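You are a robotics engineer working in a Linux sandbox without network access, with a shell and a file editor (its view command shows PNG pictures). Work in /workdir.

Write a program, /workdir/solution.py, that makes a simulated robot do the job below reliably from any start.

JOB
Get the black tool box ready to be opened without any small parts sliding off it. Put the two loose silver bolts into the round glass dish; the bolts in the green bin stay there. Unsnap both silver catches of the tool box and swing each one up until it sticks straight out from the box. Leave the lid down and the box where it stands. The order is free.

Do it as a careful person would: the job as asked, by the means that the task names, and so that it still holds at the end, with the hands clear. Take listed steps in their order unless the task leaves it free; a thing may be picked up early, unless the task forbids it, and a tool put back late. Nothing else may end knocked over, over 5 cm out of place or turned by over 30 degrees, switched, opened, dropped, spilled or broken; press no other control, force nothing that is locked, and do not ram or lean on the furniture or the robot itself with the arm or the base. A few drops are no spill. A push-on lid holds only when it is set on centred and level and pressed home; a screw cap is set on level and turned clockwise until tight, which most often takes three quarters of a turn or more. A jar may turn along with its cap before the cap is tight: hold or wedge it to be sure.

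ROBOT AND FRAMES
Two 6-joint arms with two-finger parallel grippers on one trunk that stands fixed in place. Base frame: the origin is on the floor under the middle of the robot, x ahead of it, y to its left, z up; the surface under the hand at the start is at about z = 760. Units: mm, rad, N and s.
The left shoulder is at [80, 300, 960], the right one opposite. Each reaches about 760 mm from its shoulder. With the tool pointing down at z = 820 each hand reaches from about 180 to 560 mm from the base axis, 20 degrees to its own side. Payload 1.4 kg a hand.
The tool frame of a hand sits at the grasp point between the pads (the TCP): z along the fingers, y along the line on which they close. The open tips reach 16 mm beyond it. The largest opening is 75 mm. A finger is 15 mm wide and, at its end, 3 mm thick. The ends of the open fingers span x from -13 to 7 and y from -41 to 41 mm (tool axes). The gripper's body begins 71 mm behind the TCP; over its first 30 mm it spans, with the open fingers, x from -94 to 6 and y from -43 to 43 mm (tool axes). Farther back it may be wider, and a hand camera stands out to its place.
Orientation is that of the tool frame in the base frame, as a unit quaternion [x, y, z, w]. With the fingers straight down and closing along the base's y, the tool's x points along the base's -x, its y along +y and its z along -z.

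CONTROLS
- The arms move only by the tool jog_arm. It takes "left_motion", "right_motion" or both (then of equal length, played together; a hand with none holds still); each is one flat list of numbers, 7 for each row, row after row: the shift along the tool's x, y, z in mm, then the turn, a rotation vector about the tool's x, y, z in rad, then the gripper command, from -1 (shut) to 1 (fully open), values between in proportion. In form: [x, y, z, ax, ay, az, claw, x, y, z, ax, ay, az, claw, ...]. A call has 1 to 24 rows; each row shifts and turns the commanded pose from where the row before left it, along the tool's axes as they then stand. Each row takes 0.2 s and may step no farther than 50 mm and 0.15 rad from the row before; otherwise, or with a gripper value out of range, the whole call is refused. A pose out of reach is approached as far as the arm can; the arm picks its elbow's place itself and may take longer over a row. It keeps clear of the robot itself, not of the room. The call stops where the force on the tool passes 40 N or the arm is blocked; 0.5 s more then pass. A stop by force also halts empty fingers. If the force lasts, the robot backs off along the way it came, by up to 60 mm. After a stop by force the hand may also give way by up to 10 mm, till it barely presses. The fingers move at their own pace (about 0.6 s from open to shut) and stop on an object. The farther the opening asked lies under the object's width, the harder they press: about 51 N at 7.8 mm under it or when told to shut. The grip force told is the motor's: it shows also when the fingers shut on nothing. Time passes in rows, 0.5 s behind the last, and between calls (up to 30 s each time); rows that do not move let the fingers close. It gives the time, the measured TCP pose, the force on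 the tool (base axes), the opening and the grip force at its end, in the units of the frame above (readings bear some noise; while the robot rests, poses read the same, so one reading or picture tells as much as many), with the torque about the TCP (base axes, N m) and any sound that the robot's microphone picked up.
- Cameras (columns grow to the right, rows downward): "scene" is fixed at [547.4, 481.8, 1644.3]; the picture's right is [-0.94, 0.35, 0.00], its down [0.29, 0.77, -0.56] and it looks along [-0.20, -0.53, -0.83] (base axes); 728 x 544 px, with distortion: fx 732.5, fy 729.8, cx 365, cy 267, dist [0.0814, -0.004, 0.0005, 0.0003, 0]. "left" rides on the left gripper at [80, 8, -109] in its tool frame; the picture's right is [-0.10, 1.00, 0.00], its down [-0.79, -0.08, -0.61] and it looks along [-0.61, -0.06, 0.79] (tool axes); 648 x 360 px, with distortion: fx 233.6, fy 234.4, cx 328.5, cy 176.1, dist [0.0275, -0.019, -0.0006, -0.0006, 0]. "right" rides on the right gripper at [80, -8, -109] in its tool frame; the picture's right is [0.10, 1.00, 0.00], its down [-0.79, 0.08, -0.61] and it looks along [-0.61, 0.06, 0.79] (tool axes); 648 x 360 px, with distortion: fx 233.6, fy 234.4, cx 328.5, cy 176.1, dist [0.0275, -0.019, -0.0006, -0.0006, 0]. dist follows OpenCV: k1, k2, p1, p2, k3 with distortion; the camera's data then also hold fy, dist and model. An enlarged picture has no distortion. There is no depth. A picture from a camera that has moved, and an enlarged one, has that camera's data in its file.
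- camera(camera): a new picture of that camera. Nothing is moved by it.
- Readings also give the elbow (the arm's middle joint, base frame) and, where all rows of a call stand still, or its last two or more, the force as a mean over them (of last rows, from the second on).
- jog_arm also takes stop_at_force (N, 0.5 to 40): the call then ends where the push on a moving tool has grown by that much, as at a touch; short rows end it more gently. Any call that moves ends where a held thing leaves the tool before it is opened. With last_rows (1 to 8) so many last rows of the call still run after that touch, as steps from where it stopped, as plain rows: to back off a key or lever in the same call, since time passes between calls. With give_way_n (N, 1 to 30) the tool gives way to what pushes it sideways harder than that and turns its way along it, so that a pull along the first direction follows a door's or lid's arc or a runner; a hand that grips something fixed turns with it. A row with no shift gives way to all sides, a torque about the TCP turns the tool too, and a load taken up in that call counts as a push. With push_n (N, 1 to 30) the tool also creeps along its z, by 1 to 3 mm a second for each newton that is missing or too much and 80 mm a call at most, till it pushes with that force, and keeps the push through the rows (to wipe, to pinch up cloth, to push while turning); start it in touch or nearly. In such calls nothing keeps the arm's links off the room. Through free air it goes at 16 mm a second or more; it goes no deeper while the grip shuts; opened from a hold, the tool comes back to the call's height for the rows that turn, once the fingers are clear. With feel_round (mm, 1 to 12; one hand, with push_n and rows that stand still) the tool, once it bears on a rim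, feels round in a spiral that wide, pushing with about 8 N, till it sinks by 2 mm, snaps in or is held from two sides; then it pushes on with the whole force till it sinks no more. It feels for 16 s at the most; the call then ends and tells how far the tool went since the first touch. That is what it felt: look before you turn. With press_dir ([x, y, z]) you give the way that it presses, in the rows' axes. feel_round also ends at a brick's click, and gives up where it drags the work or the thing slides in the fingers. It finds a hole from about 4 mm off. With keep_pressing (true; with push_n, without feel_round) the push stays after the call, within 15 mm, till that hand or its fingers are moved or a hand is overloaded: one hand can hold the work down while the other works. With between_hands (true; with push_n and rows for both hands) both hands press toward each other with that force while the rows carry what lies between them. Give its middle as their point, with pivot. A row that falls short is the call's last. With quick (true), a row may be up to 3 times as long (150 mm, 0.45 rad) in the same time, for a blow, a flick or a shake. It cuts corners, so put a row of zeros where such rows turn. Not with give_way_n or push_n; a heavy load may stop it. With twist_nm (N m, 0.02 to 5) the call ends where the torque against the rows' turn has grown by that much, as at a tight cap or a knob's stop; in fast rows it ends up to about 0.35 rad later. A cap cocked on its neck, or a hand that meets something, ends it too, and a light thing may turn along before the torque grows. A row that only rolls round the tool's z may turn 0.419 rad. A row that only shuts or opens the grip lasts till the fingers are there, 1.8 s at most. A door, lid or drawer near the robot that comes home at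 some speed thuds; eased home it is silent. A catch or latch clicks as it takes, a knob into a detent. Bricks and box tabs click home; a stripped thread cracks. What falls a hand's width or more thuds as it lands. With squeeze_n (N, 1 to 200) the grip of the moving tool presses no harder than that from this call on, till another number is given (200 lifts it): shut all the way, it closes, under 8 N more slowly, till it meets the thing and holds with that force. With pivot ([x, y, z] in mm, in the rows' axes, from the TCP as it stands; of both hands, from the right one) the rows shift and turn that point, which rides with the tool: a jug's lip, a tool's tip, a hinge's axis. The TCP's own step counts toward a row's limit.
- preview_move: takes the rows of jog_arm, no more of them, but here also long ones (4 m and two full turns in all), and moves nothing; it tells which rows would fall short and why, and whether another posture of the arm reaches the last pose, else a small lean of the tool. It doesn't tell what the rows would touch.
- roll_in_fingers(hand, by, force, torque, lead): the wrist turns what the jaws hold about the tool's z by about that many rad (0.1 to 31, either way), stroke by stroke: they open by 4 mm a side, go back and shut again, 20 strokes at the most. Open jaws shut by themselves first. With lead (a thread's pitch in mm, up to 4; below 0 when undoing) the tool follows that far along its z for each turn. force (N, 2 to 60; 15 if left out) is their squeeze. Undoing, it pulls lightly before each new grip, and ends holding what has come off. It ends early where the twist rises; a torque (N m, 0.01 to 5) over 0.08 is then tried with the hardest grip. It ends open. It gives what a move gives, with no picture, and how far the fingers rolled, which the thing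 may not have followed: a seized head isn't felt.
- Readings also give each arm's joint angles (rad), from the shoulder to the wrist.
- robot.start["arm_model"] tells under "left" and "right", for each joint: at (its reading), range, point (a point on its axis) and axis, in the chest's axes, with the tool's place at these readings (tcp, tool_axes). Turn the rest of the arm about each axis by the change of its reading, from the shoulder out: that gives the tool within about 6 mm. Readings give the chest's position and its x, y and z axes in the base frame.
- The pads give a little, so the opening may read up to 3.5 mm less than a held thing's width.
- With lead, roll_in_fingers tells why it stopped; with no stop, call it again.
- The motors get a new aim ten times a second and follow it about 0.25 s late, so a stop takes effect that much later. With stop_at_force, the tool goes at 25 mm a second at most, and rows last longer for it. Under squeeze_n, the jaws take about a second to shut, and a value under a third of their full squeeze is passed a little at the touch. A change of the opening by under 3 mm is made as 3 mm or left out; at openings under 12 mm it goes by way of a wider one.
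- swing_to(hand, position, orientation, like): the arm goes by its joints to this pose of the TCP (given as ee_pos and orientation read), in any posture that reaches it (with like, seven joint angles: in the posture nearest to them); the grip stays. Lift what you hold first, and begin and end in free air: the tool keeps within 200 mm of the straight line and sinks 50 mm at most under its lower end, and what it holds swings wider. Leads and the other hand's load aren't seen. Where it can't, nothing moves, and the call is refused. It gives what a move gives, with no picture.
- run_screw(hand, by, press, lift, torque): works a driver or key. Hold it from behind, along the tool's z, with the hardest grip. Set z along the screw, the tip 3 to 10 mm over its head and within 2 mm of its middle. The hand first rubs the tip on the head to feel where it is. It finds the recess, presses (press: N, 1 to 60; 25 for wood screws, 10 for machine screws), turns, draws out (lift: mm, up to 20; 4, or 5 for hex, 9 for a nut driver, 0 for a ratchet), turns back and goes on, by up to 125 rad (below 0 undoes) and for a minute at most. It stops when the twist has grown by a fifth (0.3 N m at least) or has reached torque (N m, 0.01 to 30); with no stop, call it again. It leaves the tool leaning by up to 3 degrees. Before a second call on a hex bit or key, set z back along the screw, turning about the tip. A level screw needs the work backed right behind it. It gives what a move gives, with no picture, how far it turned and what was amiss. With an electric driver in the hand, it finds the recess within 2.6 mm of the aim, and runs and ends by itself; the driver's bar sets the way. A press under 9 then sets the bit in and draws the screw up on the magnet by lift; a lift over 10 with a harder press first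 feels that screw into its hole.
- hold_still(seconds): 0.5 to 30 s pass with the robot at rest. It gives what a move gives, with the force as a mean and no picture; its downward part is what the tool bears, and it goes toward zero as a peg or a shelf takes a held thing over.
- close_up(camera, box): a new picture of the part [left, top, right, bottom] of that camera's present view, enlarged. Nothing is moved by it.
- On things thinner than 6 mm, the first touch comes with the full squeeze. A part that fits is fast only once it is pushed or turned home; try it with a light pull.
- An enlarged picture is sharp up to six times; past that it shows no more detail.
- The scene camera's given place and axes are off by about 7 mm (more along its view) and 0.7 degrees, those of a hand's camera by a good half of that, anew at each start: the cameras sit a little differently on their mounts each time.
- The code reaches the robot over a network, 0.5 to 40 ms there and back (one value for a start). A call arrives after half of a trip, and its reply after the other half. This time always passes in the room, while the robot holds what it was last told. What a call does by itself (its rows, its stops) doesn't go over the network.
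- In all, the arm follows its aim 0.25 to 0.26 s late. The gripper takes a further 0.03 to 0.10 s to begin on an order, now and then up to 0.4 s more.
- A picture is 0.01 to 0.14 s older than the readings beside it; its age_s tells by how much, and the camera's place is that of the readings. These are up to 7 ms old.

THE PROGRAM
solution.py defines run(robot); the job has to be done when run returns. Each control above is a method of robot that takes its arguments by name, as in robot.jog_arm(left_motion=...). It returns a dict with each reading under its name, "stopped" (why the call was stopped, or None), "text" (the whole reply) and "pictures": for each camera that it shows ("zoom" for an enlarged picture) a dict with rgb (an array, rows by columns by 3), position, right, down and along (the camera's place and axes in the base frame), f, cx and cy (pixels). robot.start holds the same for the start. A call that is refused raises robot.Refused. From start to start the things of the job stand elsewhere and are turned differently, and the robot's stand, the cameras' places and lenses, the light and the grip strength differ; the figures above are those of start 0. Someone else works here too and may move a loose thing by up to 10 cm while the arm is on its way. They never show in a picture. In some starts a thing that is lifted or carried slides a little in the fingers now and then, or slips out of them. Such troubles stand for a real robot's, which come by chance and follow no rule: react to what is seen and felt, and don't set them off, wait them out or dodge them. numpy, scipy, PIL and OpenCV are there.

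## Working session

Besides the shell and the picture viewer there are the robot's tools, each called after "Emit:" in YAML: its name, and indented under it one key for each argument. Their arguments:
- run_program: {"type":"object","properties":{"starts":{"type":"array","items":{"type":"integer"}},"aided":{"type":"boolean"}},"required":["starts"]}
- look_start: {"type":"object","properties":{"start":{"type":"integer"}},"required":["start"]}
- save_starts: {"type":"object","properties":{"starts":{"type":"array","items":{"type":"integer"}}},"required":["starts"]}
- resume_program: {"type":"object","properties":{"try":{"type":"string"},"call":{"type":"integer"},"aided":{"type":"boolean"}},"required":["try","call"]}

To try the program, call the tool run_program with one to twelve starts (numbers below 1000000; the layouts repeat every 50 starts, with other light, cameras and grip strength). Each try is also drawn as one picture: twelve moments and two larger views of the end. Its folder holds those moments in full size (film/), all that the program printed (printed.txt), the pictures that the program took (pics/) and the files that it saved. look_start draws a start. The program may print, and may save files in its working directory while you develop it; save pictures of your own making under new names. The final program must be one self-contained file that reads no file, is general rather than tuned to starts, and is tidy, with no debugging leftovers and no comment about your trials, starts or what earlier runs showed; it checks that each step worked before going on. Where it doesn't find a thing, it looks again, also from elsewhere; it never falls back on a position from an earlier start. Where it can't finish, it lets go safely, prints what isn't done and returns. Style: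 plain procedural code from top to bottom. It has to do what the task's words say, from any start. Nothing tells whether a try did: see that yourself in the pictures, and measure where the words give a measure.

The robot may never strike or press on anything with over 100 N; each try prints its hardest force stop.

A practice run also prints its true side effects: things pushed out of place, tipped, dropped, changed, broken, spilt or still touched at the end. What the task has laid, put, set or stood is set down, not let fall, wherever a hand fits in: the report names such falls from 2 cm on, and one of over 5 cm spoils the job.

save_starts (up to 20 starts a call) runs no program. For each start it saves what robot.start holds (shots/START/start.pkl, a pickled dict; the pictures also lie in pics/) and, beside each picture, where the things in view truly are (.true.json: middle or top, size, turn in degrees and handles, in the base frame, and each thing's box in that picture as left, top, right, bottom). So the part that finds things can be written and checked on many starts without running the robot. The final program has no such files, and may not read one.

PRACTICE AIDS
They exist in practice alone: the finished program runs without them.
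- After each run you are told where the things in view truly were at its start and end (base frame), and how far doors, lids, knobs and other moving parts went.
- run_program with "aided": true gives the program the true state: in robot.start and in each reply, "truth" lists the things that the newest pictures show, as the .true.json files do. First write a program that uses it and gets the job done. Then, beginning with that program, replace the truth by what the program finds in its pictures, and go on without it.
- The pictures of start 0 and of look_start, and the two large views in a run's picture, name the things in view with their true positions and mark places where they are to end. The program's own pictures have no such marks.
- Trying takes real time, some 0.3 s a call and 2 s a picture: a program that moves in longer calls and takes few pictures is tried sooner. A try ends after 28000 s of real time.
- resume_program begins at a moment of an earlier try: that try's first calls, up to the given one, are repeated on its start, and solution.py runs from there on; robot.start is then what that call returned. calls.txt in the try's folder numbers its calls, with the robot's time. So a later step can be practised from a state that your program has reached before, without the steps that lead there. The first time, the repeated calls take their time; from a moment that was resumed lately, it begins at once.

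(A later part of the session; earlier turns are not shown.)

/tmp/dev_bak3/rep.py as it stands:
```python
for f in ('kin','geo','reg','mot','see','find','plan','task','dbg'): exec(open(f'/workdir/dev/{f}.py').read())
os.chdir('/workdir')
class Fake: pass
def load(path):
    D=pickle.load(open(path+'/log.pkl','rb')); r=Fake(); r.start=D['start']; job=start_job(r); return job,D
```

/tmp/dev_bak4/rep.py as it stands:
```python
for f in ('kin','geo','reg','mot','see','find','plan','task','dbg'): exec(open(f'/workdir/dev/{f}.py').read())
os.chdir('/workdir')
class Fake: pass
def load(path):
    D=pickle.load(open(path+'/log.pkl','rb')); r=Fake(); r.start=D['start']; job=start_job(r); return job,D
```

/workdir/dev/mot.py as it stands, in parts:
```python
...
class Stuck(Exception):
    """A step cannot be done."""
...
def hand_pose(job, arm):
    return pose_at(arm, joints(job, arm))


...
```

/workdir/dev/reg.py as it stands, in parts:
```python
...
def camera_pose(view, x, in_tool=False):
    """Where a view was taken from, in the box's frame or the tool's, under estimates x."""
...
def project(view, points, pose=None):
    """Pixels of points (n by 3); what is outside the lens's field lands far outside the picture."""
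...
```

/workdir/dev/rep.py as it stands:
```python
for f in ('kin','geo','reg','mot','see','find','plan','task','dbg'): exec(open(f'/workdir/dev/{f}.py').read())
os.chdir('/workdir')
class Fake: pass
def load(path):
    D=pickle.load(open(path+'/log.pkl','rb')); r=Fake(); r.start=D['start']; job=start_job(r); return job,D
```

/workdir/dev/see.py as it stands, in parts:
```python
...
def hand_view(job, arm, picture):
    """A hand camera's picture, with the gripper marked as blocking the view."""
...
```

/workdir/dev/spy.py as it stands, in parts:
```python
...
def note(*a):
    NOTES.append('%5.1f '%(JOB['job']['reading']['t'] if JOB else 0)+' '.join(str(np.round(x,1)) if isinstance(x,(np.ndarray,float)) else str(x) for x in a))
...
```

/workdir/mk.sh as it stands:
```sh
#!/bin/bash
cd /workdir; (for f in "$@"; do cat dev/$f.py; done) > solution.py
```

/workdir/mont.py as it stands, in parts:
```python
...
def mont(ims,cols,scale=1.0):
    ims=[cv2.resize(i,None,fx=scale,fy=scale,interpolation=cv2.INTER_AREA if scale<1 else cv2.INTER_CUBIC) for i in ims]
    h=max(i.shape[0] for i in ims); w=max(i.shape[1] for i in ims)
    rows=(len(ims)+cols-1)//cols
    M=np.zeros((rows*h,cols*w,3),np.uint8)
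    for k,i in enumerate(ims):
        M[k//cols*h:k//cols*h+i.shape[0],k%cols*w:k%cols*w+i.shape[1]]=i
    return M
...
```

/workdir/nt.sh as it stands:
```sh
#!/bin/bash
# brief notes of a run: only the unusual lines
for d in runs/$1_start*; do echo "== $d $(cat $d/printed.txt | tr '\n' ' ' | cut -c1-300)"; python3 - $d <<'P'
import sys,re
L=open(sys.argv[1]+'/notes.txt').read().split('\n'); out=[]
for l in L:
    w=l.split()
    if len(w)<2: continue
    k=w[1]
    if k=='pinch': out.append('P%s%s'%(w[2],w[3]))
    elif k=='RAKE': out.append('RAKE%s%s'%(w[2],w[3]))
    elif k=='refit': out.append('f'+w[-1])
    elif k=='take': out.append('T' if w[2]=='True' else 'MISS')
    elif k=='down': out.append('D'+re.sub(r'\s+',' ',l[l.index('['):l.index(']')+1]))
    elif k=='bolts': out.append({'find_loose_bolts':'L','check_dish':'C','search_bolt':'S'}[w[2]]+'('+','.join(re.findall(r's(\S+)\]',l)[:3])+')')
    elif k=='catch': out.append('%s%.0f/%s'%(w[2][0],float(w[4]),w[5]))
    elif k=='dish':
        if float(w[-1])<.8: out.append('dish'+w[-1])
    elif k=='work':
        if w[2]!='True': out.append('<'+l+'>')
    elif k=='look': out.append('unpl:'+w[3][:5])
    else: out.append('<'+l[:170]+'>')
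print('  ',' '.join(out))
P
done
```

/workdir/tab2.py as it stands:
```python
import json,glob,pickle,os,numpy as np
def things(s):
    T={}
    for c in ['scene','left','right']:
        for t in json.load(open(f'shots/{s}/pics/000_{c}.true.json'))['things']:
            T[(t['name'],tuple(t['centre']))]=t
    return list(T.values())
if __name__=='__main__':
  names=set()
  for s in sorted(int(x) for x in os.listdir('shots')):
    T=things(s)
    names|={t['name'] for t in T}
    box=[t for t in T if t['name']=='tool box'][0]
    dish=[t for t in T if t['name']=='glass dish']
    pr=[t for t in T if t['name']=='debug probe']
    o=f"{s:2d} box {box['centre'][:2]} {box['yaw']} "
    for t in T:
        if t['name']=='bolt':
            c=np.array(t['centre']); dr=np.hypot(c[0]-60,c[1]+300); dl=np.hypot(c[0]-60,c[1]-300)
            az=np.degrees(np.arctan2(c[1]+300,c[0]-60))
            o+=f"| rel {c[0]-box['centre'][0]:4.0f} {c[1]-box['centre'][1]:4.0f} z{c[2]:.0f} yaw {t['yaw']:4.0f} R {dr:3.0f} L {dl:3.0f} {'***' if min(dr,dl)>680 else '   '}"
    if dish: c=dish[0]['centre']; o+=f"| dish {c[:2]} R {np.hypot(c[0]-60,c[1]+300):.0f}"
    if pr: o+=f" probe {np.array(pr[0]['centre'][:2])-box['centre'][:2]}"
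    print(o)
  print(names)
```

```bash
cd /workdir; ./nt.sh 025; cat runs/025_start1003/notes.txt | cut -c1-220 | head -70
```

```text
== runs/025_start1003 Not done: the dish holds 1 of the two bolts 
   dish0.61 L(1.18,1.16) Prc0.8 f0.83 < 39.0 STOP take_bolt stopped in row 5 (right hand): the held thing left the tool; the commanded pose is now the measured one [] [-77.1 -11.3 246.3]> MISS L(1.21,1.15) Prc0.4 f0.85 T D[0.3 0.8 1.8] C(1.06,0.29) L(1.16) RAKErc14.4 f0.50 L(1.16) RAKErc19.3 f0.50 L(1.17) RAKErc20.4 f0.52 L(1.17) RAKErc24.9 unpl:hover f0.42 L(1.17) RAKErc27.3 f0.52 L(1.17) RAKErc28.9 f0.58 L(1.17) RAKErc32.2 f0.47 L(1.16) RAKErc33.2 unpl:hover f0.44 L(1.16) RAKErc36.8 f0.45 L(1.15) RAKErc39.5 unpl:hover f0.44 L(1.15) RAKElc42.0 L(1.15) RAKElc40.6 f0.31 <466.9 hover False> L(1.15) RAKErc43.3 f0.49 L(1.13) RAKErc44.9 f0.30 r0/0.99 r31/0.99 r86/0.70 l1/0.99 l31/0.99 l91/0.66
== runs/025_start1522 
   L(1.14,0.90,0.37) Prc0.6 f0.87 T D[ 1.7 -0.7 1. ] C(1.23) L(0.91,0.38) RAKErc5.8 f0.67 L(0.99,0.38) Prc0.8 f0.73 T D[4.4 1.2 4.6] C(1.12,1.08) r0/0.99 r30/0.99 r80/0.82 r90/0.73 l0/0.98 l32/0.99 l89/0.62
== runs/025_start1626 
   L(1.00,0.97,0.43) Prc0.4 f0.82 T D[1.3 1.4 0.2] C(1.16) L(1.03,0.44,0.43) RAKErc5.1 unpl:hover f0.68 L(1.05,0.44,0.38) Prc1.3 f0.65 T D[3.1 1.2 1.2] C(1.07,1.03,0.34) r1/0.99 r30/0.99 r82/0.79 r90/0.77 l1/0.97 l32/0.98 l91/0.56
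== runs/025_start1734 
   L(1.09,1.01,0.46) Prc2.5 f0.72 T < 47.5 STOP lay_in_dish/travel stopped in row 9 (right hand): the held thing left the tool; the commanded pose is now the measured one [] [ -67.7 -307.   187.3]> < 47.5 travel False lay_in_dish> C(0.31,0.27) C(0.35,0.33,0.21) C(0.30,0.23) C(0.25,0.25) L(0.99,0.46,0.43) RAKErc5.1 f0.72 L(1.02,0.46,0.43) Prc1.1 f0.84 T D[0.6 0.5 0.8] C(1.13,0.33,0.27) L(0.44) C(1.11,0.33) C(1.09,0.33,0.19) C(1.08,0.20) C(0.95,0.37) S(1.14,1.11) Prc0.4 f0.75 T D[6.3 0.1 3.4] C(1.14,1.12,0.35) r1/0.98 r32/0.99 r87/0.67 l1/0.98 l32/0.99 l89/0.58
== runs/025_start1824 
   L(1.26,1.22) Prc0.3 f0.76 T D[ 3.8 -0.4 0.2] C(1.12) L(1.23) RAKErc5.1 f0.65 L(1.21) Prc1.2 f0.82 T D[4. 0.6 1.7] C(1.08,1.01) r1/0.99 r30/0.99 r88/0.67 l0/0.97 l33/0.99 l90/0.60
== runs/025_start1919 
   L(1.11,0.98,0.46) Prc1.2 f0.77 T D[ 5.3 -0.6 -0.3] C(1.07) L(0.97,0.43,0.38) RAKErc5.0 f0.72 L(1.14,0.47,0.42) Prc0.7 f0.67 T dish0.56 D[6.3 1.3 9.1] C(1.03,1.02) r0/0.99 r32/0.99 r87/0.71 l0/0.97 l34/0.98 l91/0.61
== runs/025_start2000 
   L(1.12,0.92,0.50) Prc0.5 f0.22 < 31.6 hover False> L(1.14,0.93,0.51) Prc2.0 f0.80 T D[ 1.3 -0.3 -0.6] C(1.05) L(0.95,0.50) RAKErc5.2 f0.64 L(0.99,0.50) Prc0.3 f0.78 T D[6.7 0.4 0.8] C(1.06,1.00,0.20) r0/0.99 r30/0.99 r89/0.70 l0/0.97 l34/0.99 l90/0.59
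== runs/025_start2132 
   L(1.16,1.08) Prc0.5 f0.68 T D[5.8 1.2 3.7] C(1.08) L(1.06) RAKErc5.0 f0.59 L(1.08) Prc0.3 f0.72 T D[ 6.1 -0.1 1.2] C(1.07,1.01) r1/0.98 r31/0.99 r86/0.71 l0/0.97 l33/0.98 l92/0.59
== runs/025_start2153 Not done: the dish holds 1 of the two bolts 
   dish0.66 L(1.20,1.11) Prc0.9 f0.80 MISS L(1.18,1.11) Prc3.4 f0.80 T D[ 4.6 -1.2 2.7] C(1.04) L(1.12) RAKErc15.4 f0.52 L(1.12) RAKErc19.9 f0.55 L(1.13) RAKErc22.3 f0.59 L(1.13) RAKErc26.3 f0.56 L(1.12) RAKErc27.4 f0.54 L(1.14) RAKErc30.9 f0.30 <279.8 hover False> L(1.14) RAKErc31.5 f0.55 L(1.12) RAKErc32.2 f0.45 L(1.13) RAKErc37.3 f0.53 L(1.13) RAKErc35.4 f0.50 L(1.11) RAKErc39.1 f0.45 L(1.13) RAKErc44.8 f0.53 L(1.12) RAKErc42.1 f0.37 L(1.12) RAKErc42.9 f0.30 r1/0.99 r32/0.99 r88/0.73 l0/0.99 l33/0.99 l90/0.68
== runs/025_start2237 
   L(1.20,1.18) Prc0.7 f0.88 T D[ 3.8 -2.5 2.9] C(1.13,0.37,0.28) L(1.16) RAKErc5.3 f0.74 L(1.20) RAKErc6.7 f0.64 L(1.26) Prc0.4 f0.79 T D[ 0.1 0.2 -2.6] C(1.07,1.04,0.35) r0/0.98 r29/0.99 r89/0.72 l1/0.98 l32/0.98 l90/0.63
== runs/025_start2305 
   L(1.23,1.16,0.36) Prc0.8 f0.74 T dish0.64 D[ 0.8 -0.3 0.6] C(1.16,0.33,0.25) L(1.24,0.38) Prc3.2 f0.71 T dish0.76 D[2.2 0.4 4.1] C(1.13,1.13,0.37) r0/0.99 r30/0.99 r86/0.78 l1/0.96 l33/0.98 l91/0.59
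== runs/025_start2402 
   L(1.17,1.14) Prc0.7 f0.63 T D[-0.4 0.7 0. ] C(1.14) L(1.20) Prc1.1 f0.73 T D[ 3.8 -0.8 3.7] C(1.11,1.08) r0/0.99 r32/0.99 r89/0.70 l1/0.99 l30/0.99 l91/0.60
 15.8 dish locate_dish #3 [  16.6 -426.4   -4.2] 0.61
 17.7 bolts find_loose_bolts #4 [-67 11 y265 c0.04 s1.18] [57 -4 y303 c0.09 s1.16]
 17.7 pinch r c0.8 t51 sl13 sk7 s1 a0 op34 J5 -32 J6 -48 gap13/10
 29.8 refit #5 [-0.3  0.  -0.2] 0.83
 39.0 STOP take_bolt stopped in row 5 (right hand): the held thing left the tool; the commanded pose is now the measured one [] [-77.1 -11.3 246.3]
 39.0 take False 0.0
 43.2 bolts find_loose_bolts #6 [-56 -15 y242 c0.04 s1.21] [57 -4 y303 c0.09 s1.15]
 43.2 pinch r c0.4 t50 sl1 sk2 s-1 a-0 op32 J5 -28 J6 -28 gap15/11
 55.3 refit #7 [ 0.2 -0.   0.2] 0.85
 63.9 take True 8.2
 71.7 dish lay_in_dish #8 [  12.4 -425.7    1.3] 0.85
 80.0 down [0.3 0.8 1.8] tilt 45 op 8.2
 82.6 dish check_dish #9 [  13.5 -426.2   -1. ] 1.00
 82.6 bolts check_dish #10 [12 -438 y190 c0.13 s1.06] [5 -386 y13 c0.27 s0.29]
 88.4 bolts find_loose_bolts #11 [57 -4 y303 c0.09 s1.16]
 88.4 RAKE r c14.4 t76 op19 gap5 to [  38. -139.]
104.5 refit #12 [-0.2  2.   0.5] 0.50
120.8 bolts find_loose_bolts #13 [57 -4 y303 c0.09 s1.16]
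120.8 RAKE r c19.3 t76 op18 gap4 to [  38. -140.]
140.6 refit #14 [-0.4  2.   0.3] 0.50
157.8 bolts find_loose_bolts #15 [57 -4 y303 c0.09 s1.17]
157.8 RAKE r c20.4 t79 op70 gap3 to [  40. -124.]
177.7 refit #16 [-2.   2.7 -2.4] 0.52
192.3 bolts find_loose_bolts #17 [57 -4 y303 c0.09 s1.17]
192.3 RAKE r c24.9 t80 op70 gap3 to [  39. -135.]
211.6 look unplaced hover_over (np.int64(17), np.int64(30), np.float64(0.4514937477466761))
211.6 refit #18 [-1.1  3.8 -0.1] 0.42
229.2 bolts find_loose_bolts #19 [57 -4 y303 c0.09 s1.17]
229.2 RAKE r c27.3 t76 op23 gap4 to [  40. -128.]
244.1 refit #20 [-0.   1.6  0.6] 0.52
260.5 bolts find_loose_bolts #21 [57 -4 y303 c0.09 s1.17]
260.5 RAKE r c28.9 t70 op16 gap3 to [  37. -148.]
275.6 refit #22 [-1.3  3.4  0.6] 0.58
294.5 bolts find_loose_bolts #23 [57 -4 y303 c0.09 s1.17]
294.5 RAKE r c32.2 t76 op17 gap4 to [  38. -138.]
310.0 refit #24 [-0.9  3.   0. ] 0.47
325.3 bolts find_loose_bolts #25 [57 -4 y303 c0.09 s1.16]
325.3 RAKE r c33.2 t80 op70 gap3 to [  39. -132.]
340.8 look unplaced hover_over (np.int64(18), np.int64(24), np.float64(0.39889453906555994))
340.8 refit #26 [-0.5  2.4  0.2] 0.44
359.9 bolts find_loose_bolts #27 [57 -4 y303 c0.09 s1.16]
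359.9 RAKE r c36.8 t69 op19 gap2 to [  37. -148.]
374.9 refit #28 [ 0.9 -1.5  1. ] 0.45
393.7 bolts find_loose_bolts #29 [57 -4 y303 c0.09 s1.15]
393.7 RAKE r c39.5 t80 op70 gap3 to [  38. -142.]
409.1 look unplaced hover_over (np.int64(20), np.int64(35), np.float64(0.13418012539352991))
409.1 refit #30 [-0.2  2.2  0.5] 0.44
428.3 bolts find_loose_bolts #31 [55 -2 y301 c0.09 s1.15]
428.3 RAKE l c42.0 t82 op62 gap1 to [ 34. 111.]
451.6 bolts find_loose_bolts #35 [55 -2 y301 c0.09 s1.15]
451.6 RAKE l c40.6 t82 op66 gap1 to [ 27. 147.]
466.9 refit #36 [ 0.2 -0.1  0.6] 0.31
466.9 hover False
472.3 bolts find_loose_bolts #37 [55 -2 y301 c0.09 s1.15]
472.3 RAKE r c43.3 t77 op17 gap2 to [  43. -107.]
488.0 refit #38 [-0.   1.2  0.4] 0.49
505.0 bolts find_loose_bolts #39 [55 -3 y301 c0.09 s1.13]
505.0 RAKE r c44.9 t80 op65 gap3 to [  39. -140.]
518.7 refit #40 [-0.  0.  0.] 0.30
538.4 catch right #41 0.0 0.99
554.0 work True [29.6, 29.6, 53.8, 53.8]
556.6 catch right #43 30.8 0.99
572.9 work True [29.6, 29.6, 53.6, 53.6]
575.7 catch right #45 86.5 0.70
581.7 catch left #46 0.7 0.99
596.9 work True [29.6, 29.6, 53.8, 53.8]
599.5 catch left #48 31.1 0.99
615.1 work True [29.6, 29.8, 53.8, 53.8]
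617.9 catch left #50 91.0 0.66
```

View /workdir/runs/025_start1003/film.png

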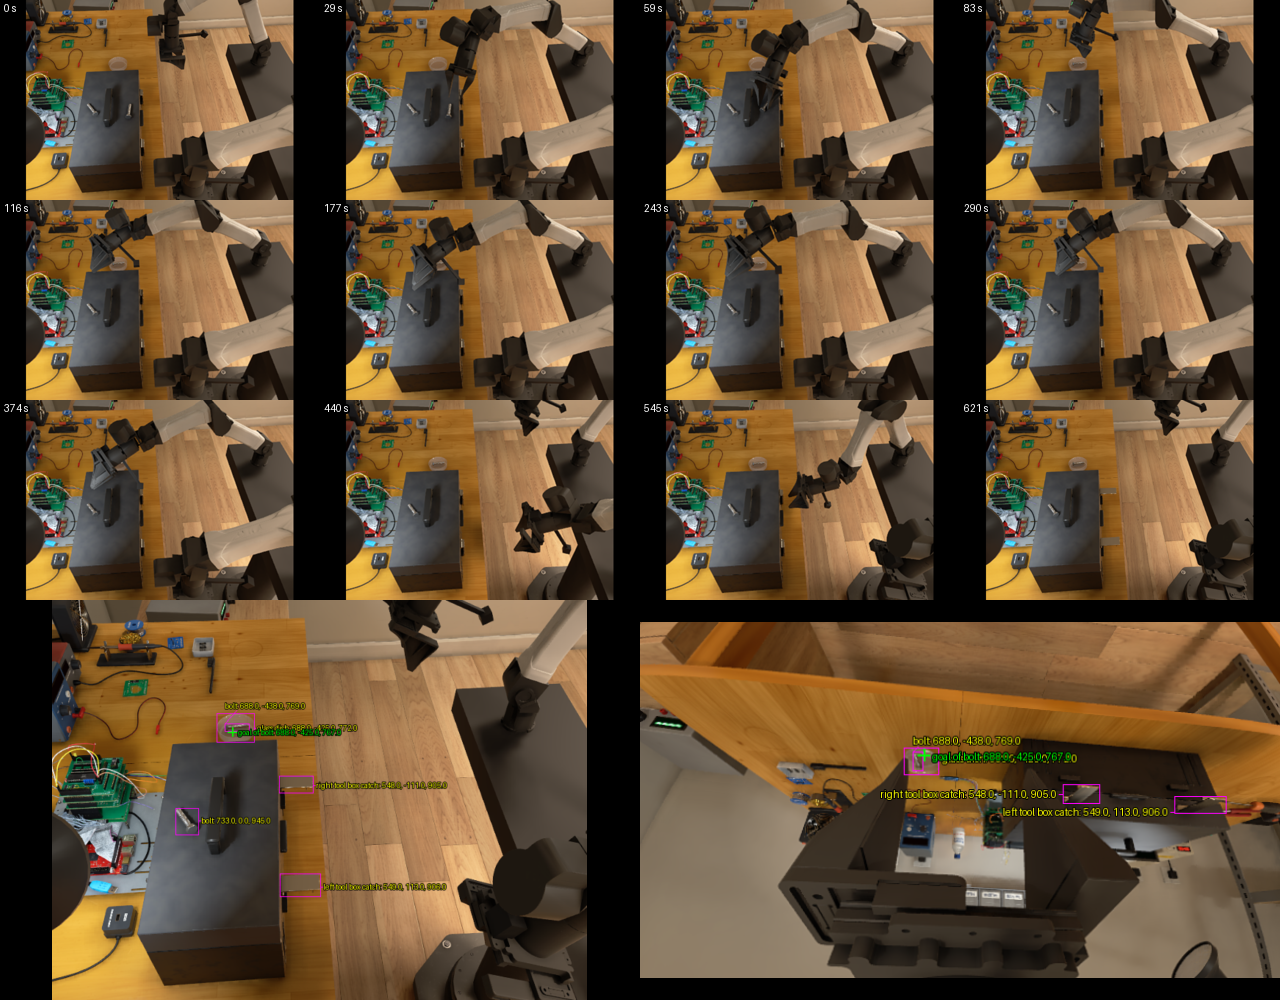

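```bash
cd /workdir; cat > /tmp/t50.py <<'E'
import sys; sys.path.insert(0,'/workdir')
from solution import *
import solution as S
D=pickle.load(open(sys.argv[1]+'/log.pkl','rb'))
for m in D['mov']:
    if 'rake' in m['tag'] and m['t']<float(sys.argv[2]):
        print('%.1f'%m['t'],m['tag'],m['ok'],np.round(m['pose'][0],1),'z',np.round(m['pose'][1][:,2],2),'y',np.round(m['pose'][1][:,1],2),'f',m['f'],'lag',np.round(np.degrees(m['q']-m['path'][-1]),1),m['op'])
E
python3 /tmp/t50.py runs/025_start1003 200; python3 /tmp/t50.py runs/025_start1734 200; python3 tab2.py | head -50; cat /tmp/t45.py
```

```text
107.2 rake_bolt/close_in True [ 66.3 -34.6 221.9] z [ 0.78  0.58 -0.24] y [0.05 0.34 0.94] f [-17.6, -3.6, -0.1] lag [-0.1 -1.4  1.8  0.   0.5 -0.4] 18.4
107.9 rake_bolt/close_in/trim True [ 67.4 -32.9 224.9] z [ 0.78  0.58 -0.23] y [0.03 0.33 0.94] f [-16.5, -5.3, -1.0] lag [-0.1 -1.1  1.1 -0.   0.4 -0.3] 18.4
109.6 rake_bolt True [ 70.4 -33.2 203.7] z [ 0.79  0.58 -0.2 ] y [0.   0.32 0.95] f [13.0, 2.6, 1.5] lag [-0.3 -0.5 -0.2 -1.   0.2 -0. ] 18.4
114.7 rake_bolt True [  52.4 -164.1  198.1] z [ 0.78  0.58 -0.21] y [0.02 0.32 0.95] f [8.3, 0.4, 1.8] lag [ 0.2  0.2 -0.9 -0.7  0.4  0.6] 18.4
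116.2 rake_bolt True [  53.3 -162.   228. ] z [ 0.77  0.59 -0.25] y [0.06 0.32 0.94] f [-0.7, 0.1, -2.4] lag [ 0.   1.1  0.9 -0.7  0.   0.5] 18.4
143.4 rake_bolt/close_in True [ 66.1 -33.5 222.4] z [ 0.79  0.57 -0.24] y [0.05 0.33 0.94] f [-3.1, -2.3, 0.6] lag [ 0.  -1.5  1.9 -0.3  0.6 -0.2] 18.8
144.1 rake_bolt/close_in/trim True [ 68.6 -32.7 226.9] z [ 0.79  0.57 -0.22] y [0.03 0.33 0.95] f [6.6, 1.3, 1.0] lag [-0.1 -0.4 -0.4  0.3  0.3 -0.1] 18.8
144.9 rake_bolt/close_in/trim True [ 67.2 -33.  214. ] z [ 0.78  0.57 -0.24] y [0.05 0.33 0.94] f [-16.4, -4.2, -0.9] lag [-0.1 -0.3  1.1 -0.3  0.6 -0.1] 18.8
146.6 rake_bolt True [ 71.1 -33.7 201.9] z [ 0.8   0.57 -0.2 ] y [0.02 0.32 0.95] f [-1.2, -1.7, 2.6] lag [-0.2 -0.2 -0.9 -0.9  0.7  0.1] 18.8
151.7 rake_bolt True [  49.1 -157.4  199.2] z [ 0.78  0.59 -0.2 ] y [0.01 0.32 0.95] f [9.2, 1.7, 0.9] lag [ 0.8  0.  -0.8 -1.6  0.1  0.7] 18.6
153.2 rake_bolt True [  47.7 -156.4  228.8] z [ 0.77  0.58 -0.25] y [0.07 0.32 0.94] f [11.0, 1.2, -0.8] lag [-0.1  0.8  1.1 -0.5 -0.2  0.3] 18.8
179.9 rake_bolt/close_in True [ 53.3  -9.8 245.2] z [ 0.75  0.64 -0.18] y [-0.23  0.51  0.83] f [-13.6, -3.2, -1.7] lag [ 0.   0.4 -1.3  0.4 -0.3 -0.6] 69.9
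181.6 rake_bolt True [ 59.6 -14.7 232.4] z [ 0.77  0.63 -0.14] y [-0.26  0.5   0.83] f [1.9, 0.2, 2.9] lag [-0.4  0.  -2.1 -1.2  0.3 -0.4] 69.9
186.3 rake_bolt True [  35.2 -119.1  220.1] z [ 0.75  0.64 -0.17] y [-0.23  0.49  0.84] f [9.0, 2.5, 1.0] lag [ 1.  -0.1 -0.3 -1.2  0.1  1.4] 69.9
187.8 rake_bolt True [  34.6 -117.1  249.6] z [ 0.75  0.63 -0.21] y [-0.19  0.5   0.84] f [-0.7, -0.1, -2.3] lag [ 0.2  0.8  1.4 -1.1  0.1  0.7] 69.9
88.6 rake_bolt/close_in True [ 44.9 -82.1 227.5] z [ 0.87  0.12 -0.48] y [0.48 0.04 0.88] f [-2.3, -0.3, 1.0] lag [-0.1 -1.2  0.6  0.  -0.3 -0.1] 15.4
89.3 rake_bolt/close_in/trim True [ 45.5 -81.5 228.3] z [ 0.87  0.12 -0.48] y [0.48 0.04 0.88] f [-1.9, -1.1, -0.3] lag [-0.1 -1.3  0.7  0.1 -0.3 -0.1] 15.4
90.0 rake_bolt/close_in/trim True [ 46.7 -81.  225.5] z [ 0.87  0.12 -0.47] y [0.47 0.04 0.88] f [-5.4, -2.1, -0.5] lag [-0.2 -1.   1.  -0.4 -0.3 -0.1] 15.4
91.8 rake_bolt True [ 47.  -79.4 204.7] z [ 0.88  0.12 -0.46] y [0.46 0.03 0.89] f [-10.3, -5.3, 0.1] lag [-0.  -1.6  1.1 -1.1 -0.3 -0.1] 15.2
95.8 rake_bolt True [ -19.5 -140.8  203.9] z [ 0.89  0.13 -0.43] y [0.44 0.02 0.9 ] f [8.2, 3.0, 0.1] lag [ 0.5  0.4 -1.1 -2.2  0.3  0.7] 15.1
97.5 rake_bolt True [ -19.4 -137.9  239.3] z [ 0.86  0.12 -0.49] y [0.49 0.04 0.87] f [0.2, -1.0, -2.4] lag [ 0.1  0.7  0.9 -0.8 -0.1  0.4] 15.4
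 0 box [575.0, 100.0] -90.0 | rel  -23 -117 z945 yaw   89 R 568 L 585    | rel   45  -47 z945 yaw -141 R 662 L 612    | dish [486.0, -244.0] R 430 probe [ 103. -354.]
 1 box [625.0, 100.0] -90.0 | rel  -48  -32 z945 yaw -124 R 635 L 567    | rel   48 -185 z945 yaw  164 R 650 L 724    | dish [536.0, -321.0] R 476 probe [ 103. -354.]
 2 box [675.0, 50.0] -90.0 | rel  -74 -100 z945 yaw  124 R 596 L 644    | rel  -12 -103 z945 yaw -122 R 652 L 699    | dish [569.0, -349.0] R 511 probe [ 103. -354.]
 3 box [675.0, 0.0] -90.0 | rel   61   -3 z945 yaw  -58 R 738 L 741 ***| rel  -63   12 z945 yaw  -96 R 634 L 623    | dish [688.0, -425.0] R 640 probe [ 103. -354.]
 4 box [575.0, 0.0] -90.0 | rel   62 -166 z945 yaw   42 R 592 L 742    | rel   26  -80 z945 yaw  -85 R 584 L 661    | dish [494.0, -378.0] R 441 probe [ 103. -354.]
 5 box [675.0, 100.0] -90.0 | rel   63 -124 z945 yaw -139 R 732 L 751 ***| rel  -17 -100 z945 yaw  -66 R 669 L 669    | dish [625.0, -170.0] R 580 probe [ 103. -354.]
 6 box [575.0, 0.0] -90.0 | rel    8 -105 z945 yaw  157 R 558 L 661    | rel  -62   -6 z945 yaw  130 R 540 L 547    | dish [543.0, -337.0] R 484 probe [ 103. -354.]
 7 box [625.0, 0.0] -90.0 | rel   48 -107 z945 yaw  -11 R 643 L 736    | rel  -74 -172 z943 yaw    3 R 507 L 681    | dish [599.0, -345.0] R 541
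 8 box [625.0, 50.0] -90.0 | rel   55  -89 z945 yaw   -7 R 673 L 707    | rel  -51 -165 z945 yaw -145 R 546 L 661    | dish [667.0, -260.0] R 608 probe [ 103. -354.]
 9 box [575.0, 0.0] -90.0 | rel   36 -168 z945 yaw  -59 R 567 L 723    | rel   57  -69 z945 yaw  173 R 617 L 681    | dish [533.0, -423.0] R 489 probe [ 103. -354.]
10 box [625.0, 50.0] -90.0 | rel  -44  -32 z945 yaw   -7 R 610 L 592    | rel  -27 -142 z945 yaw -105 R 577 L 666    | dish [666.0, -315.0] R 606 probe [ 103. -354.]
11 box [625.0, 50.0] -90.0 | rel  -21  -30 z945 yaw  -98 R 631 L 612    | rel   -9 -103 z945 yaw  136 R 608 L 659    | dish [651.0, -253.0] R 593 probe [ 103. -354.]
12 box [625.0, 100.0] -90.0 | rel   42 -163 z945 yaw  135 R 652 L 707    | rel  -79 -148 z945 yaw  105 R 547 L 598    | dish [575.0, -247.0] R 518 probe [ 103. -354.]
13 box [625.0, 100.0] -90.0 | rel   -7 -174 z945 yaw  -77 R 602 L 672    | rel  -50  -71 z945 yaw   73 R 611 L 582    | dish [603.0, -246.0] R 546 probe [ 103. -354.]
14 box [675.0, 50.0] -90.0 | rel   16 -176 z945 yaw -129 R 655 L 761    | rel  -39  -93 z945 yaw   59 R 631 L 670    | dish [556.0, -246.0] R 499 probe [ 103. -354.]
15 box [575.0, 50.0] -90.0 | rel    6 -160 z945 yaw   24 R 555 L 663    | rel  -66 -165 z945 yaw   81 R 486 L 611    | dish [579.0, -285.0] R 519 probe [ 103. -354.]
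16 box [675.0, 50.0] -90.0 | rel   27 -104 z945 yaw   61 R 688 L 733 ***| rel  -79 -176 z945 yaw  -96 R 564 L 685    | dish [592.0, -381.0] R 538
17 box [575.0, 100.0] -90.0 | rel   20 -120 z945 yaw  112 R 604 L 623    | rel  -81  -70 z945 yaw  -96 R 545 L 511    | dish [451.0, -268.0] R 392 probe [ 103. -354.]
18 box [575.0, 50.0] -90.0 | rel  -38  -51 z945 yaw   71 R 563 L 564    | rel   25 -156 z945 yaw  127 R 574 L 676    | dish [526.0, -346.0] R 468 probe [ 103. -354.]
19 box [625.0, 100.0] -90.0 | rel   73  -69 z945 yaw  138 R 719 L 692 ***| rel  -44 -109 z945 yaw  -66 R 597 L 606    | dish [630.0, -269.0] R 571 probe [ 103. -354.]
20 box [625.0, 0.0] -90.0 | rel    0 -111 z945 yaw   12 R 596 L 699    | rel  -66  -89 z945 yaw  -84 R 542 L 633    | dish [569.0, -397.0] R 518
21 box [575.0, 0.0] -90.0 | rel    6 -157 z945 yaw  -20 R 540 L 693    | rel  -37  -21 z945 yaw -112 R 553 L 576    | dish [608.0, -316.0] R 548 probe [ 103. -354.]
22 box [675.0, 100.0] -90.0 | rel   82  -87 z945 yaw   31 R 764 L 754 ***| rel  -55 -171 z945 yaw   62 R 605 L 672    | dish [592.0, -250.0] R 534 probe [ 103. -354.]
23 box [625.0, 50.0] -90.0 | rel  -11  -99 z945 yaw  -78 R 608 L 655    | rel  -68 -171 z945 yaw  145 R 528 L 651    | dish [605.0, -297.0] R 545 probe [ 103. -354.]
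24 box [575.0, 100.0] -90.0 | rel   63  -33 z945 yaw  -51 R 685 L 623    | rel  -53  -41 z945 yaw -136 R 585 L 521    | dish [490.0, -286.0] R 430 probe [ 103. -354.]
25 box [575.0, 0.0] -90.0 | rel  -12  -98 z945 yaw   40 R 542 L 641    | rel   56  -33 z945 yaw   59 R 630 L 661    | dish [570.0, -424.0] R 525 probe [ 103. -354.]
26 box [675.0, 100.0] -90.0 | rel   64 -122 z945 yaw  131 R 734 L 751 ***| rel  -65  -77 z945 yaw -151 R 638 L 616    | dish [559.0, -239.0] R 503 probe [ 103. -354.]
27 box [575.0, 50.0] -90.0 | rel  -35  -34 z945 yaw -109 R 575 L 558    | rel  -52 -160 z945 yaw -177 R 500 L 618    | dish [612.0, -346.0] R 554 probe [ 103. -354.]
28 box [625.0, 50.0] -90.0 | rel   93 -105 z945 yaw   80 R 702 L 748 ***| rel  -43 -159 z945 yaw   47 R 556 L 663    | dish [589.0, -382.0] R 535 probe [ 103. -354.]
29 box [625.0, 50.0] -90.0 | rel   67  -83 z945 yaw  100 R 686 L 714 ***| rel  -47  -73 z945 yaw -134 R 587 L 610    | dish [576.0, -279.0] R 516 probe [ 103. -354.]
30 box [625.0, 0.0] -90.0 | rel   29 -104 z945 yaw -133 R 626 L 718    | rel  -51  -98 z945 yaw   62 R 552 L 650    | dish [632.0, -346.0] R 574 probe [ 103. -354.]
31 box [625.0, 50.0] -90.0 | rel  -72 -182 z945 yaw -153 R 521 L 655    | rel  -60  -34 z945 yaw  -90 R 596 L 579    | dish [605.0, -382.0] R 551 probe [ 103. -354.]
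32 box [625.0, 100.0] -90.0 | rel   68  -82 z945 yaw   46 R 708 L 693 ***| rel  -48  -72 z945 yaw  168 R 612 L 584    | dish [535.0, -218.0] R 482 probe [ 103. -354.]
33 box [575.0, 0.0] -90.0 | rel   21 -139 z945 yaw   76 R 560 L 693    | rel  -68  -15 z945 yaw  -46 R 530 L 547    | dish [580.0, -392.0] R 528 probe [ 103. -354.]
34 box [675.0, 50.0] -90.0 | rel   55  -81 z945 yaw   -9 R 722 L 747 ***| rel  -15 -142 z945 yaw  -68 R 635 L 717    | dish [576.0, -279.0] R 516 probe [ 103. -354.]
35 box [575.0, 100.0] -90.0 | rel    1  -87 z945 yaw  158 R 604 L 590    | rel  -62  -56 z945 yaw   98 R 569 L 520    | dish [494.0, -246.0] R 437 probe [ 103. -354.]
36 box [625.0, 100.0] -90.0 | rel  -78  -64 z945 yaw  104 R 592 L 554    | rel  -27 -125 z945 yaw  -95 R 604 L 629    | dish [626.0, -255.0] R 568 probe [ 103. -354.]
37 box [625.0, 0.0] -90.0 | rel   71  -32 z945 yaw  171 R 690 L 717 ***| rel  -42  -52 z945 yaw  -41 R 579 L 630    | dish [575.0, -397.0] R 524 probe [ 103. -354.]
38 box [675.0, 50.0] -90.0 | rel   26 -167 z945 yaw  141 R 667 L 765    | rel  -36  -87 z945 yaw   75 R 636 L 670    | dish [561.0, -257.0] R 503
39 box [575.0, 50.0] -90.0 | rel   75 -152 z945 yaw   99 R 622 L 714    | rel  -68  -78 z945 yaw  -31 R 523 L 554    | dish [498.0, -293.0] R 438 probe [ 103. -354.]
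{'blue debug wire', 'USB dock', 'small logic chip', 'flux brush', 'bolt', 'long white jumper wire', 'red power plug', 'debug probe', 'left tool box catch', 'purple debug wire', 'glass dish', 'purple wire', 'right tool box catch', 'tool box lid', 'cream debug wire', 'orange jumper wire', 'tool box', 'pink jumper wire', 'green debug wire'}
exec(open('/workdir/dev/rep.py').read())
job,D=load('runs/014_start7')
def say_rake(job,P):
    arm,b,axes=P['arm'],P['bolt'],P['axes']; q,ok=solve(arm,P['pos'],axes,0)
    return '%s c%5.1f t%.0f gap%.0f'%(arm['name'][0],P['cost'],np.degrees(np.arccos(-axes[2,2])),clearance(job,arm,P['pos'],axes,P['opening'],[b],True))
rng=np.random.default_rng(5); C=[]
cases=[((679.5,0),(56.5,-3),-58)]+[((rng.choice([679.5,679.5,629.5]),rng.choice([0,50,100])),(rng.uniform(40,85),rng.uniform(-70,10)),rng.uniform(-180,180)) for k in range(23)]
for box,p,yaw in cases:
    b=dict(pos=np.r_[p,LID_Z+7],yaw=np.radians(yaw),floor=LID_Z); job['bolts']=[b]
    for h in HANDS: job[h]['x'][:]=0; job[h]['x'][:3]=np.r_[box,760]
    t0=time.time(); R=plan_rake(job,job['right'],b); t1=time.time()-t0; o=say_rake(job,R); c=R['cost']
    if c>8: L=plan_rake(job,job['left'],b); o+=' | '+say_rake(job,L); c=min(c,L['cost'])
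    C.append(c)
    if c>3: print(box,np.round(p),round(yaw),'R%.0f'%np.hypot(box[0]+p[0]-60,box[1]+p[1]+300),o,'%.1fs'%t1,flush=True)
print(np.sort(C))
```

```bash
cd /workdir; cat > dev/e12.py <<'E'
# experiment: only the far bolt; pictures at the bottom of each rake
_cm=choose_move; NR=[0]
def choose_move(job):
    job['bolts']=[max(job['bolts'],key=lambda b:b['pos'][0])]
    if NR[0]>=3: raise Stuck('enough')
    return _cm(job)
_gl=glide; K=[0]
def glide(job,arm,pos,axes,mm=15.,openings=None):
    r=_gl(job,arm,pos,axes,mm,openings)
    if STACK and STACK[-1]=='rake_bolt' and mm==5:
        NR[0]+=1; rb=job['robot'].r; b=job['misses'][-1][0]
        note('bottom',hand_pose(job,arm)[0],'cmd',pos)
        v=hand_view(job,arm,rb.camera(camera=arm['name'])['pictures'][arm['name']]); v['pose']=camera_pose(v,arm['x'])
        u=project(v,hand_pose(job,arm)[0][None])[0]
        p=rb.close_up(camera=arm['name'],box=[int(u[0]-70),int(u[1]-60),int(u[0]+70),int(u[1]+40)])['pictures']['zoom']
        cv2.imwrite('h%d.png'%NR[0],(16*np.sqrt(p['rgb'][...,::-1].astype(float))).clip(0,255).astype(np.uint8))
        u=project(job['scene_view'],b[None])[0]
        p=rb.close_up(camera='scene',box=[int(u[0]-70),int(u[1]-80),int(u[0]+70),int(u[1]+40)])['pictures']['zoom']
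        cv2.imwrite('s%d.png'%NR[0],(16*np.sqrt(p['rgb'][...,::-1].astype(float))).clip(0,255).astype(np.uint8))
    return r
def open_catch(job,arm): pass
E
./mk.sh kin geo reg mot see find plan task dbg spy e12; cat mont.py
```

```text
import pickle,sys,cv2,numpy as np
def mont(ims,cols,scale=1.0):
    ims=[cv2.resize(i,None,fx=scale,fy=scale,interpolation=cv2.INTER_AREA if scale<1 else cv2.INTER_CUBIC) for i in ims]
    h=max(i.shape[0] for i in ims); w=max(i.shape[1] for i in ims)
    rows=(len(ims)+cols-1)//cols
    M=np.zeros((rows*h,cols*w,3),np.uint8)
    for k,i in enumerate(ims):
        M[k//cols*h:k//cols*h+i.shape[0],k%cols*w:k%cols*w+i.shape[1]]=i
    return M
if __name__=='__main__':
    cam=sys.argv[1]; ss=[int(x) for x in sys.argv[4:]]
    ims=[]
    for s in ss:
        d=pickle.load(open(f'shots/{s}/start.pkl','rb'))
        im=d['pictures'][cam]['rgb'][...,::-1].copy()
        cv2.putText(im,str(s),(5,25),0,1,(0,255,255),2)
        ims.append(im)
    cv2.imwrite('/tmp/m.png',mont(ims,int(sys.argv[2]),float(sys.argv[3])))
```

Emit:
run_program:
  starts: [1003,2153]
  aided: true

```text
start 1003: the program ran to its end; ended at 117 s after 60 calls; force stops 0; side effects: none; picture: runs/026_start1003/film.png
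truly, at the start (base frame, mm): bolt middle [736.0, -3.0, 945.0], turned -58.0 degrees; glass dish middle [688.0, -425.0, 772.0], turned 51.0 degrees; bolt middle [612.0, 12.0, 945.0], turned -96.0 degrees; right tool box catch middle [569.0, -112.0, 870.0], turned to -0.0 degrees (shut 0.0, open 100.0); left tool box catch middle [569.0, 112.0, 870.0], turned to -0.0 degrees (shut 0.0, open 100.0); tool box lid middle [679.0, 0.0, 925.0], turned to -0.0 degrees (shut 0.0, open 105.0); tool box middle [675.0, 0.0, 820.0], turned -90.0 degrees
truly, at the end (base frame, mm): bolt middle [736.0, -3.0, 945.0], turned -58.0 degrees; glass dish middle [688.0, -425.0, 772.0], turned 51.0 degrees; bolt middle [612.0, 12.0, 945.0], turned -96.0 degrees; right tool box catch middle [569.0, -112.0, 870.0], turned to -0.0 degrees (shut 0.0, open 100.0); left tool box catch middle [569.0, 112.0, 870.0], turned to -0.0 degrees (shut 0.0, open 100.0)
truly, parts that move: right tool box catch turns from 0 (shut) to 100 (open) degrees: -0 at the start, -0 to -0 on the way, -0 at the end; left tool box catch turns from 0 (shut) to 100 (open) degrees: -0 at the start, -0 to -0 on the way, -0 at the end; tool box lid turns from 0 (shut) to 105 (open) degrees: -0 at the start, -0 to -0 on the way, -0 at the end
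Not done: enough

start 2153: the program ran to its end; ended at 119 s after 62 calls; force stops 0; side effects: none; picture: runs/026_start2153/film.png
truly, at the start (base frame, mm): bolt middle [736.0, -3.0, 945.0], turned -58.0 degrees; glass dish middle [688.0, -425.0, 772.0], turned 51.0 degrees; bolt middle [612.0, 12.0, 945.0], turned -96.0 degrees; right tool box catch middle [569.0, -112.0, 870.0], turned to -0.0 degrees (shut 0.0, open 100.0); left tool box catch middle [569.0, 112.0, 870.0], turned to -0.0 degrees (shut 0.0, open 100.0); debug probe middle [778.0, -354.0, 764.0], turned -90.0 degrees; tool box lid middle [679.0, 0.0, 925.0], turned to -0.0 degrees (shut 0.0, open 105.0); tool box middle [675.0, 0.0, 820.0], turned -90.0 degrees
truly, at the end (base frame, mm): bolt middle [736.0, -3.0, 945.0], turned -58.0 degrees; glass dish middle [688.0, -425.0, 772.0], turned 51.0 degrees; bolt middle [612.0, 12.0, 945.0], turned -96.0 degrees; right tool box catch middle [569.0, -112.0, 870.0], turned to -0.0 degrees (shut 0.0, open 100.0); left tool box catch middle [569.0, 112.0, 870.0], turned to -0.0 degrees (shut 0.0, open 100.0)
truly, parts that move: right tool box catch turns from 0 (shut) to 100 (open) degrees: -0 at the start, -0 to -0 on the way, -0 at the end; left tool box catch turns from 0 (shut) to 100 (open) degrees: -0 at the start, -0 to -0 on the way, -0 at the end; tool box lid turns from 0 (shut) to 105 (open) degrees: -0 at the start, -0 to -0 on the way, -0 at the end
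Not done: enough
```

```bash
cd /workdir; grep -h -E "bottom|RAKE|refit" runs/026_*/notes.txt; python3 -c "
from mont import *
ims=[cv2.resize(cv2.imread('runs/026_start%s/%s%d.png'%(s,c,k)),(480,380)) for s in ('1003','2153') for c in 'hs' for k in (1,2,3)]
cv2.imwrite('/tmp/m.png',mont(ims,3,1.0))"
```

```text
 16.4 RAKE r c15.1 t77 op24 gap4 to [  38. -138.]
 32.2 refit #5 [0.1 1.1 0.5] 0.46
 37.5 bottom [ 70.  -32.3 204.1] cmd [ 67.2 -31.9 192.6]
 48.6 RAKE r c20.3 t77 op24 gap4 to [  38. -136.]
 63.6 refit #7 [0.3 0.3 0.4] 0.51
 69.2 bottom [ 69.7 -35.2 202.5] cmd [ 66.8 -32.4 192.7]
 80.3 RAKE r c24.9 t77 op20 gap4 to [  38. -139.]
 95.0 refit #9 [-0.7  2.7  0.1] 0.49
100.8 bottom [ 69.8 -32.8 202.8] cmd [ 66.8 -30.9 190.4]
 17.2 RAKE r c15.1 t76 op13 gap5 to [  38. -142.]
 31.9 refit #5 [-0.   1.2  0.4] 0.53
 37.5 bottom [ 68.7 -34.3 202.4] cmd [ 66.2 -33.5 187.9]
 49.0 RAKE r c20.6 t77 op20 gap5 to [  39. -136.]
 63.5 refit #7 [0.1 0.7 0.4] 0.57
 68.0 bottom [ 69.5 -33.3 203.8] cmd [ 66.2 -32.3 190.9]
 79.3 RAKE r c24.9 t77 op17 gap5 to [  39. -137.]
 94.0 refit #9 [-0.   1.4  0.5] 0.53
102.3 bottom [ 70.3 -34.8 204.5] cmd [ 66.4 -32.7 189.5]
```

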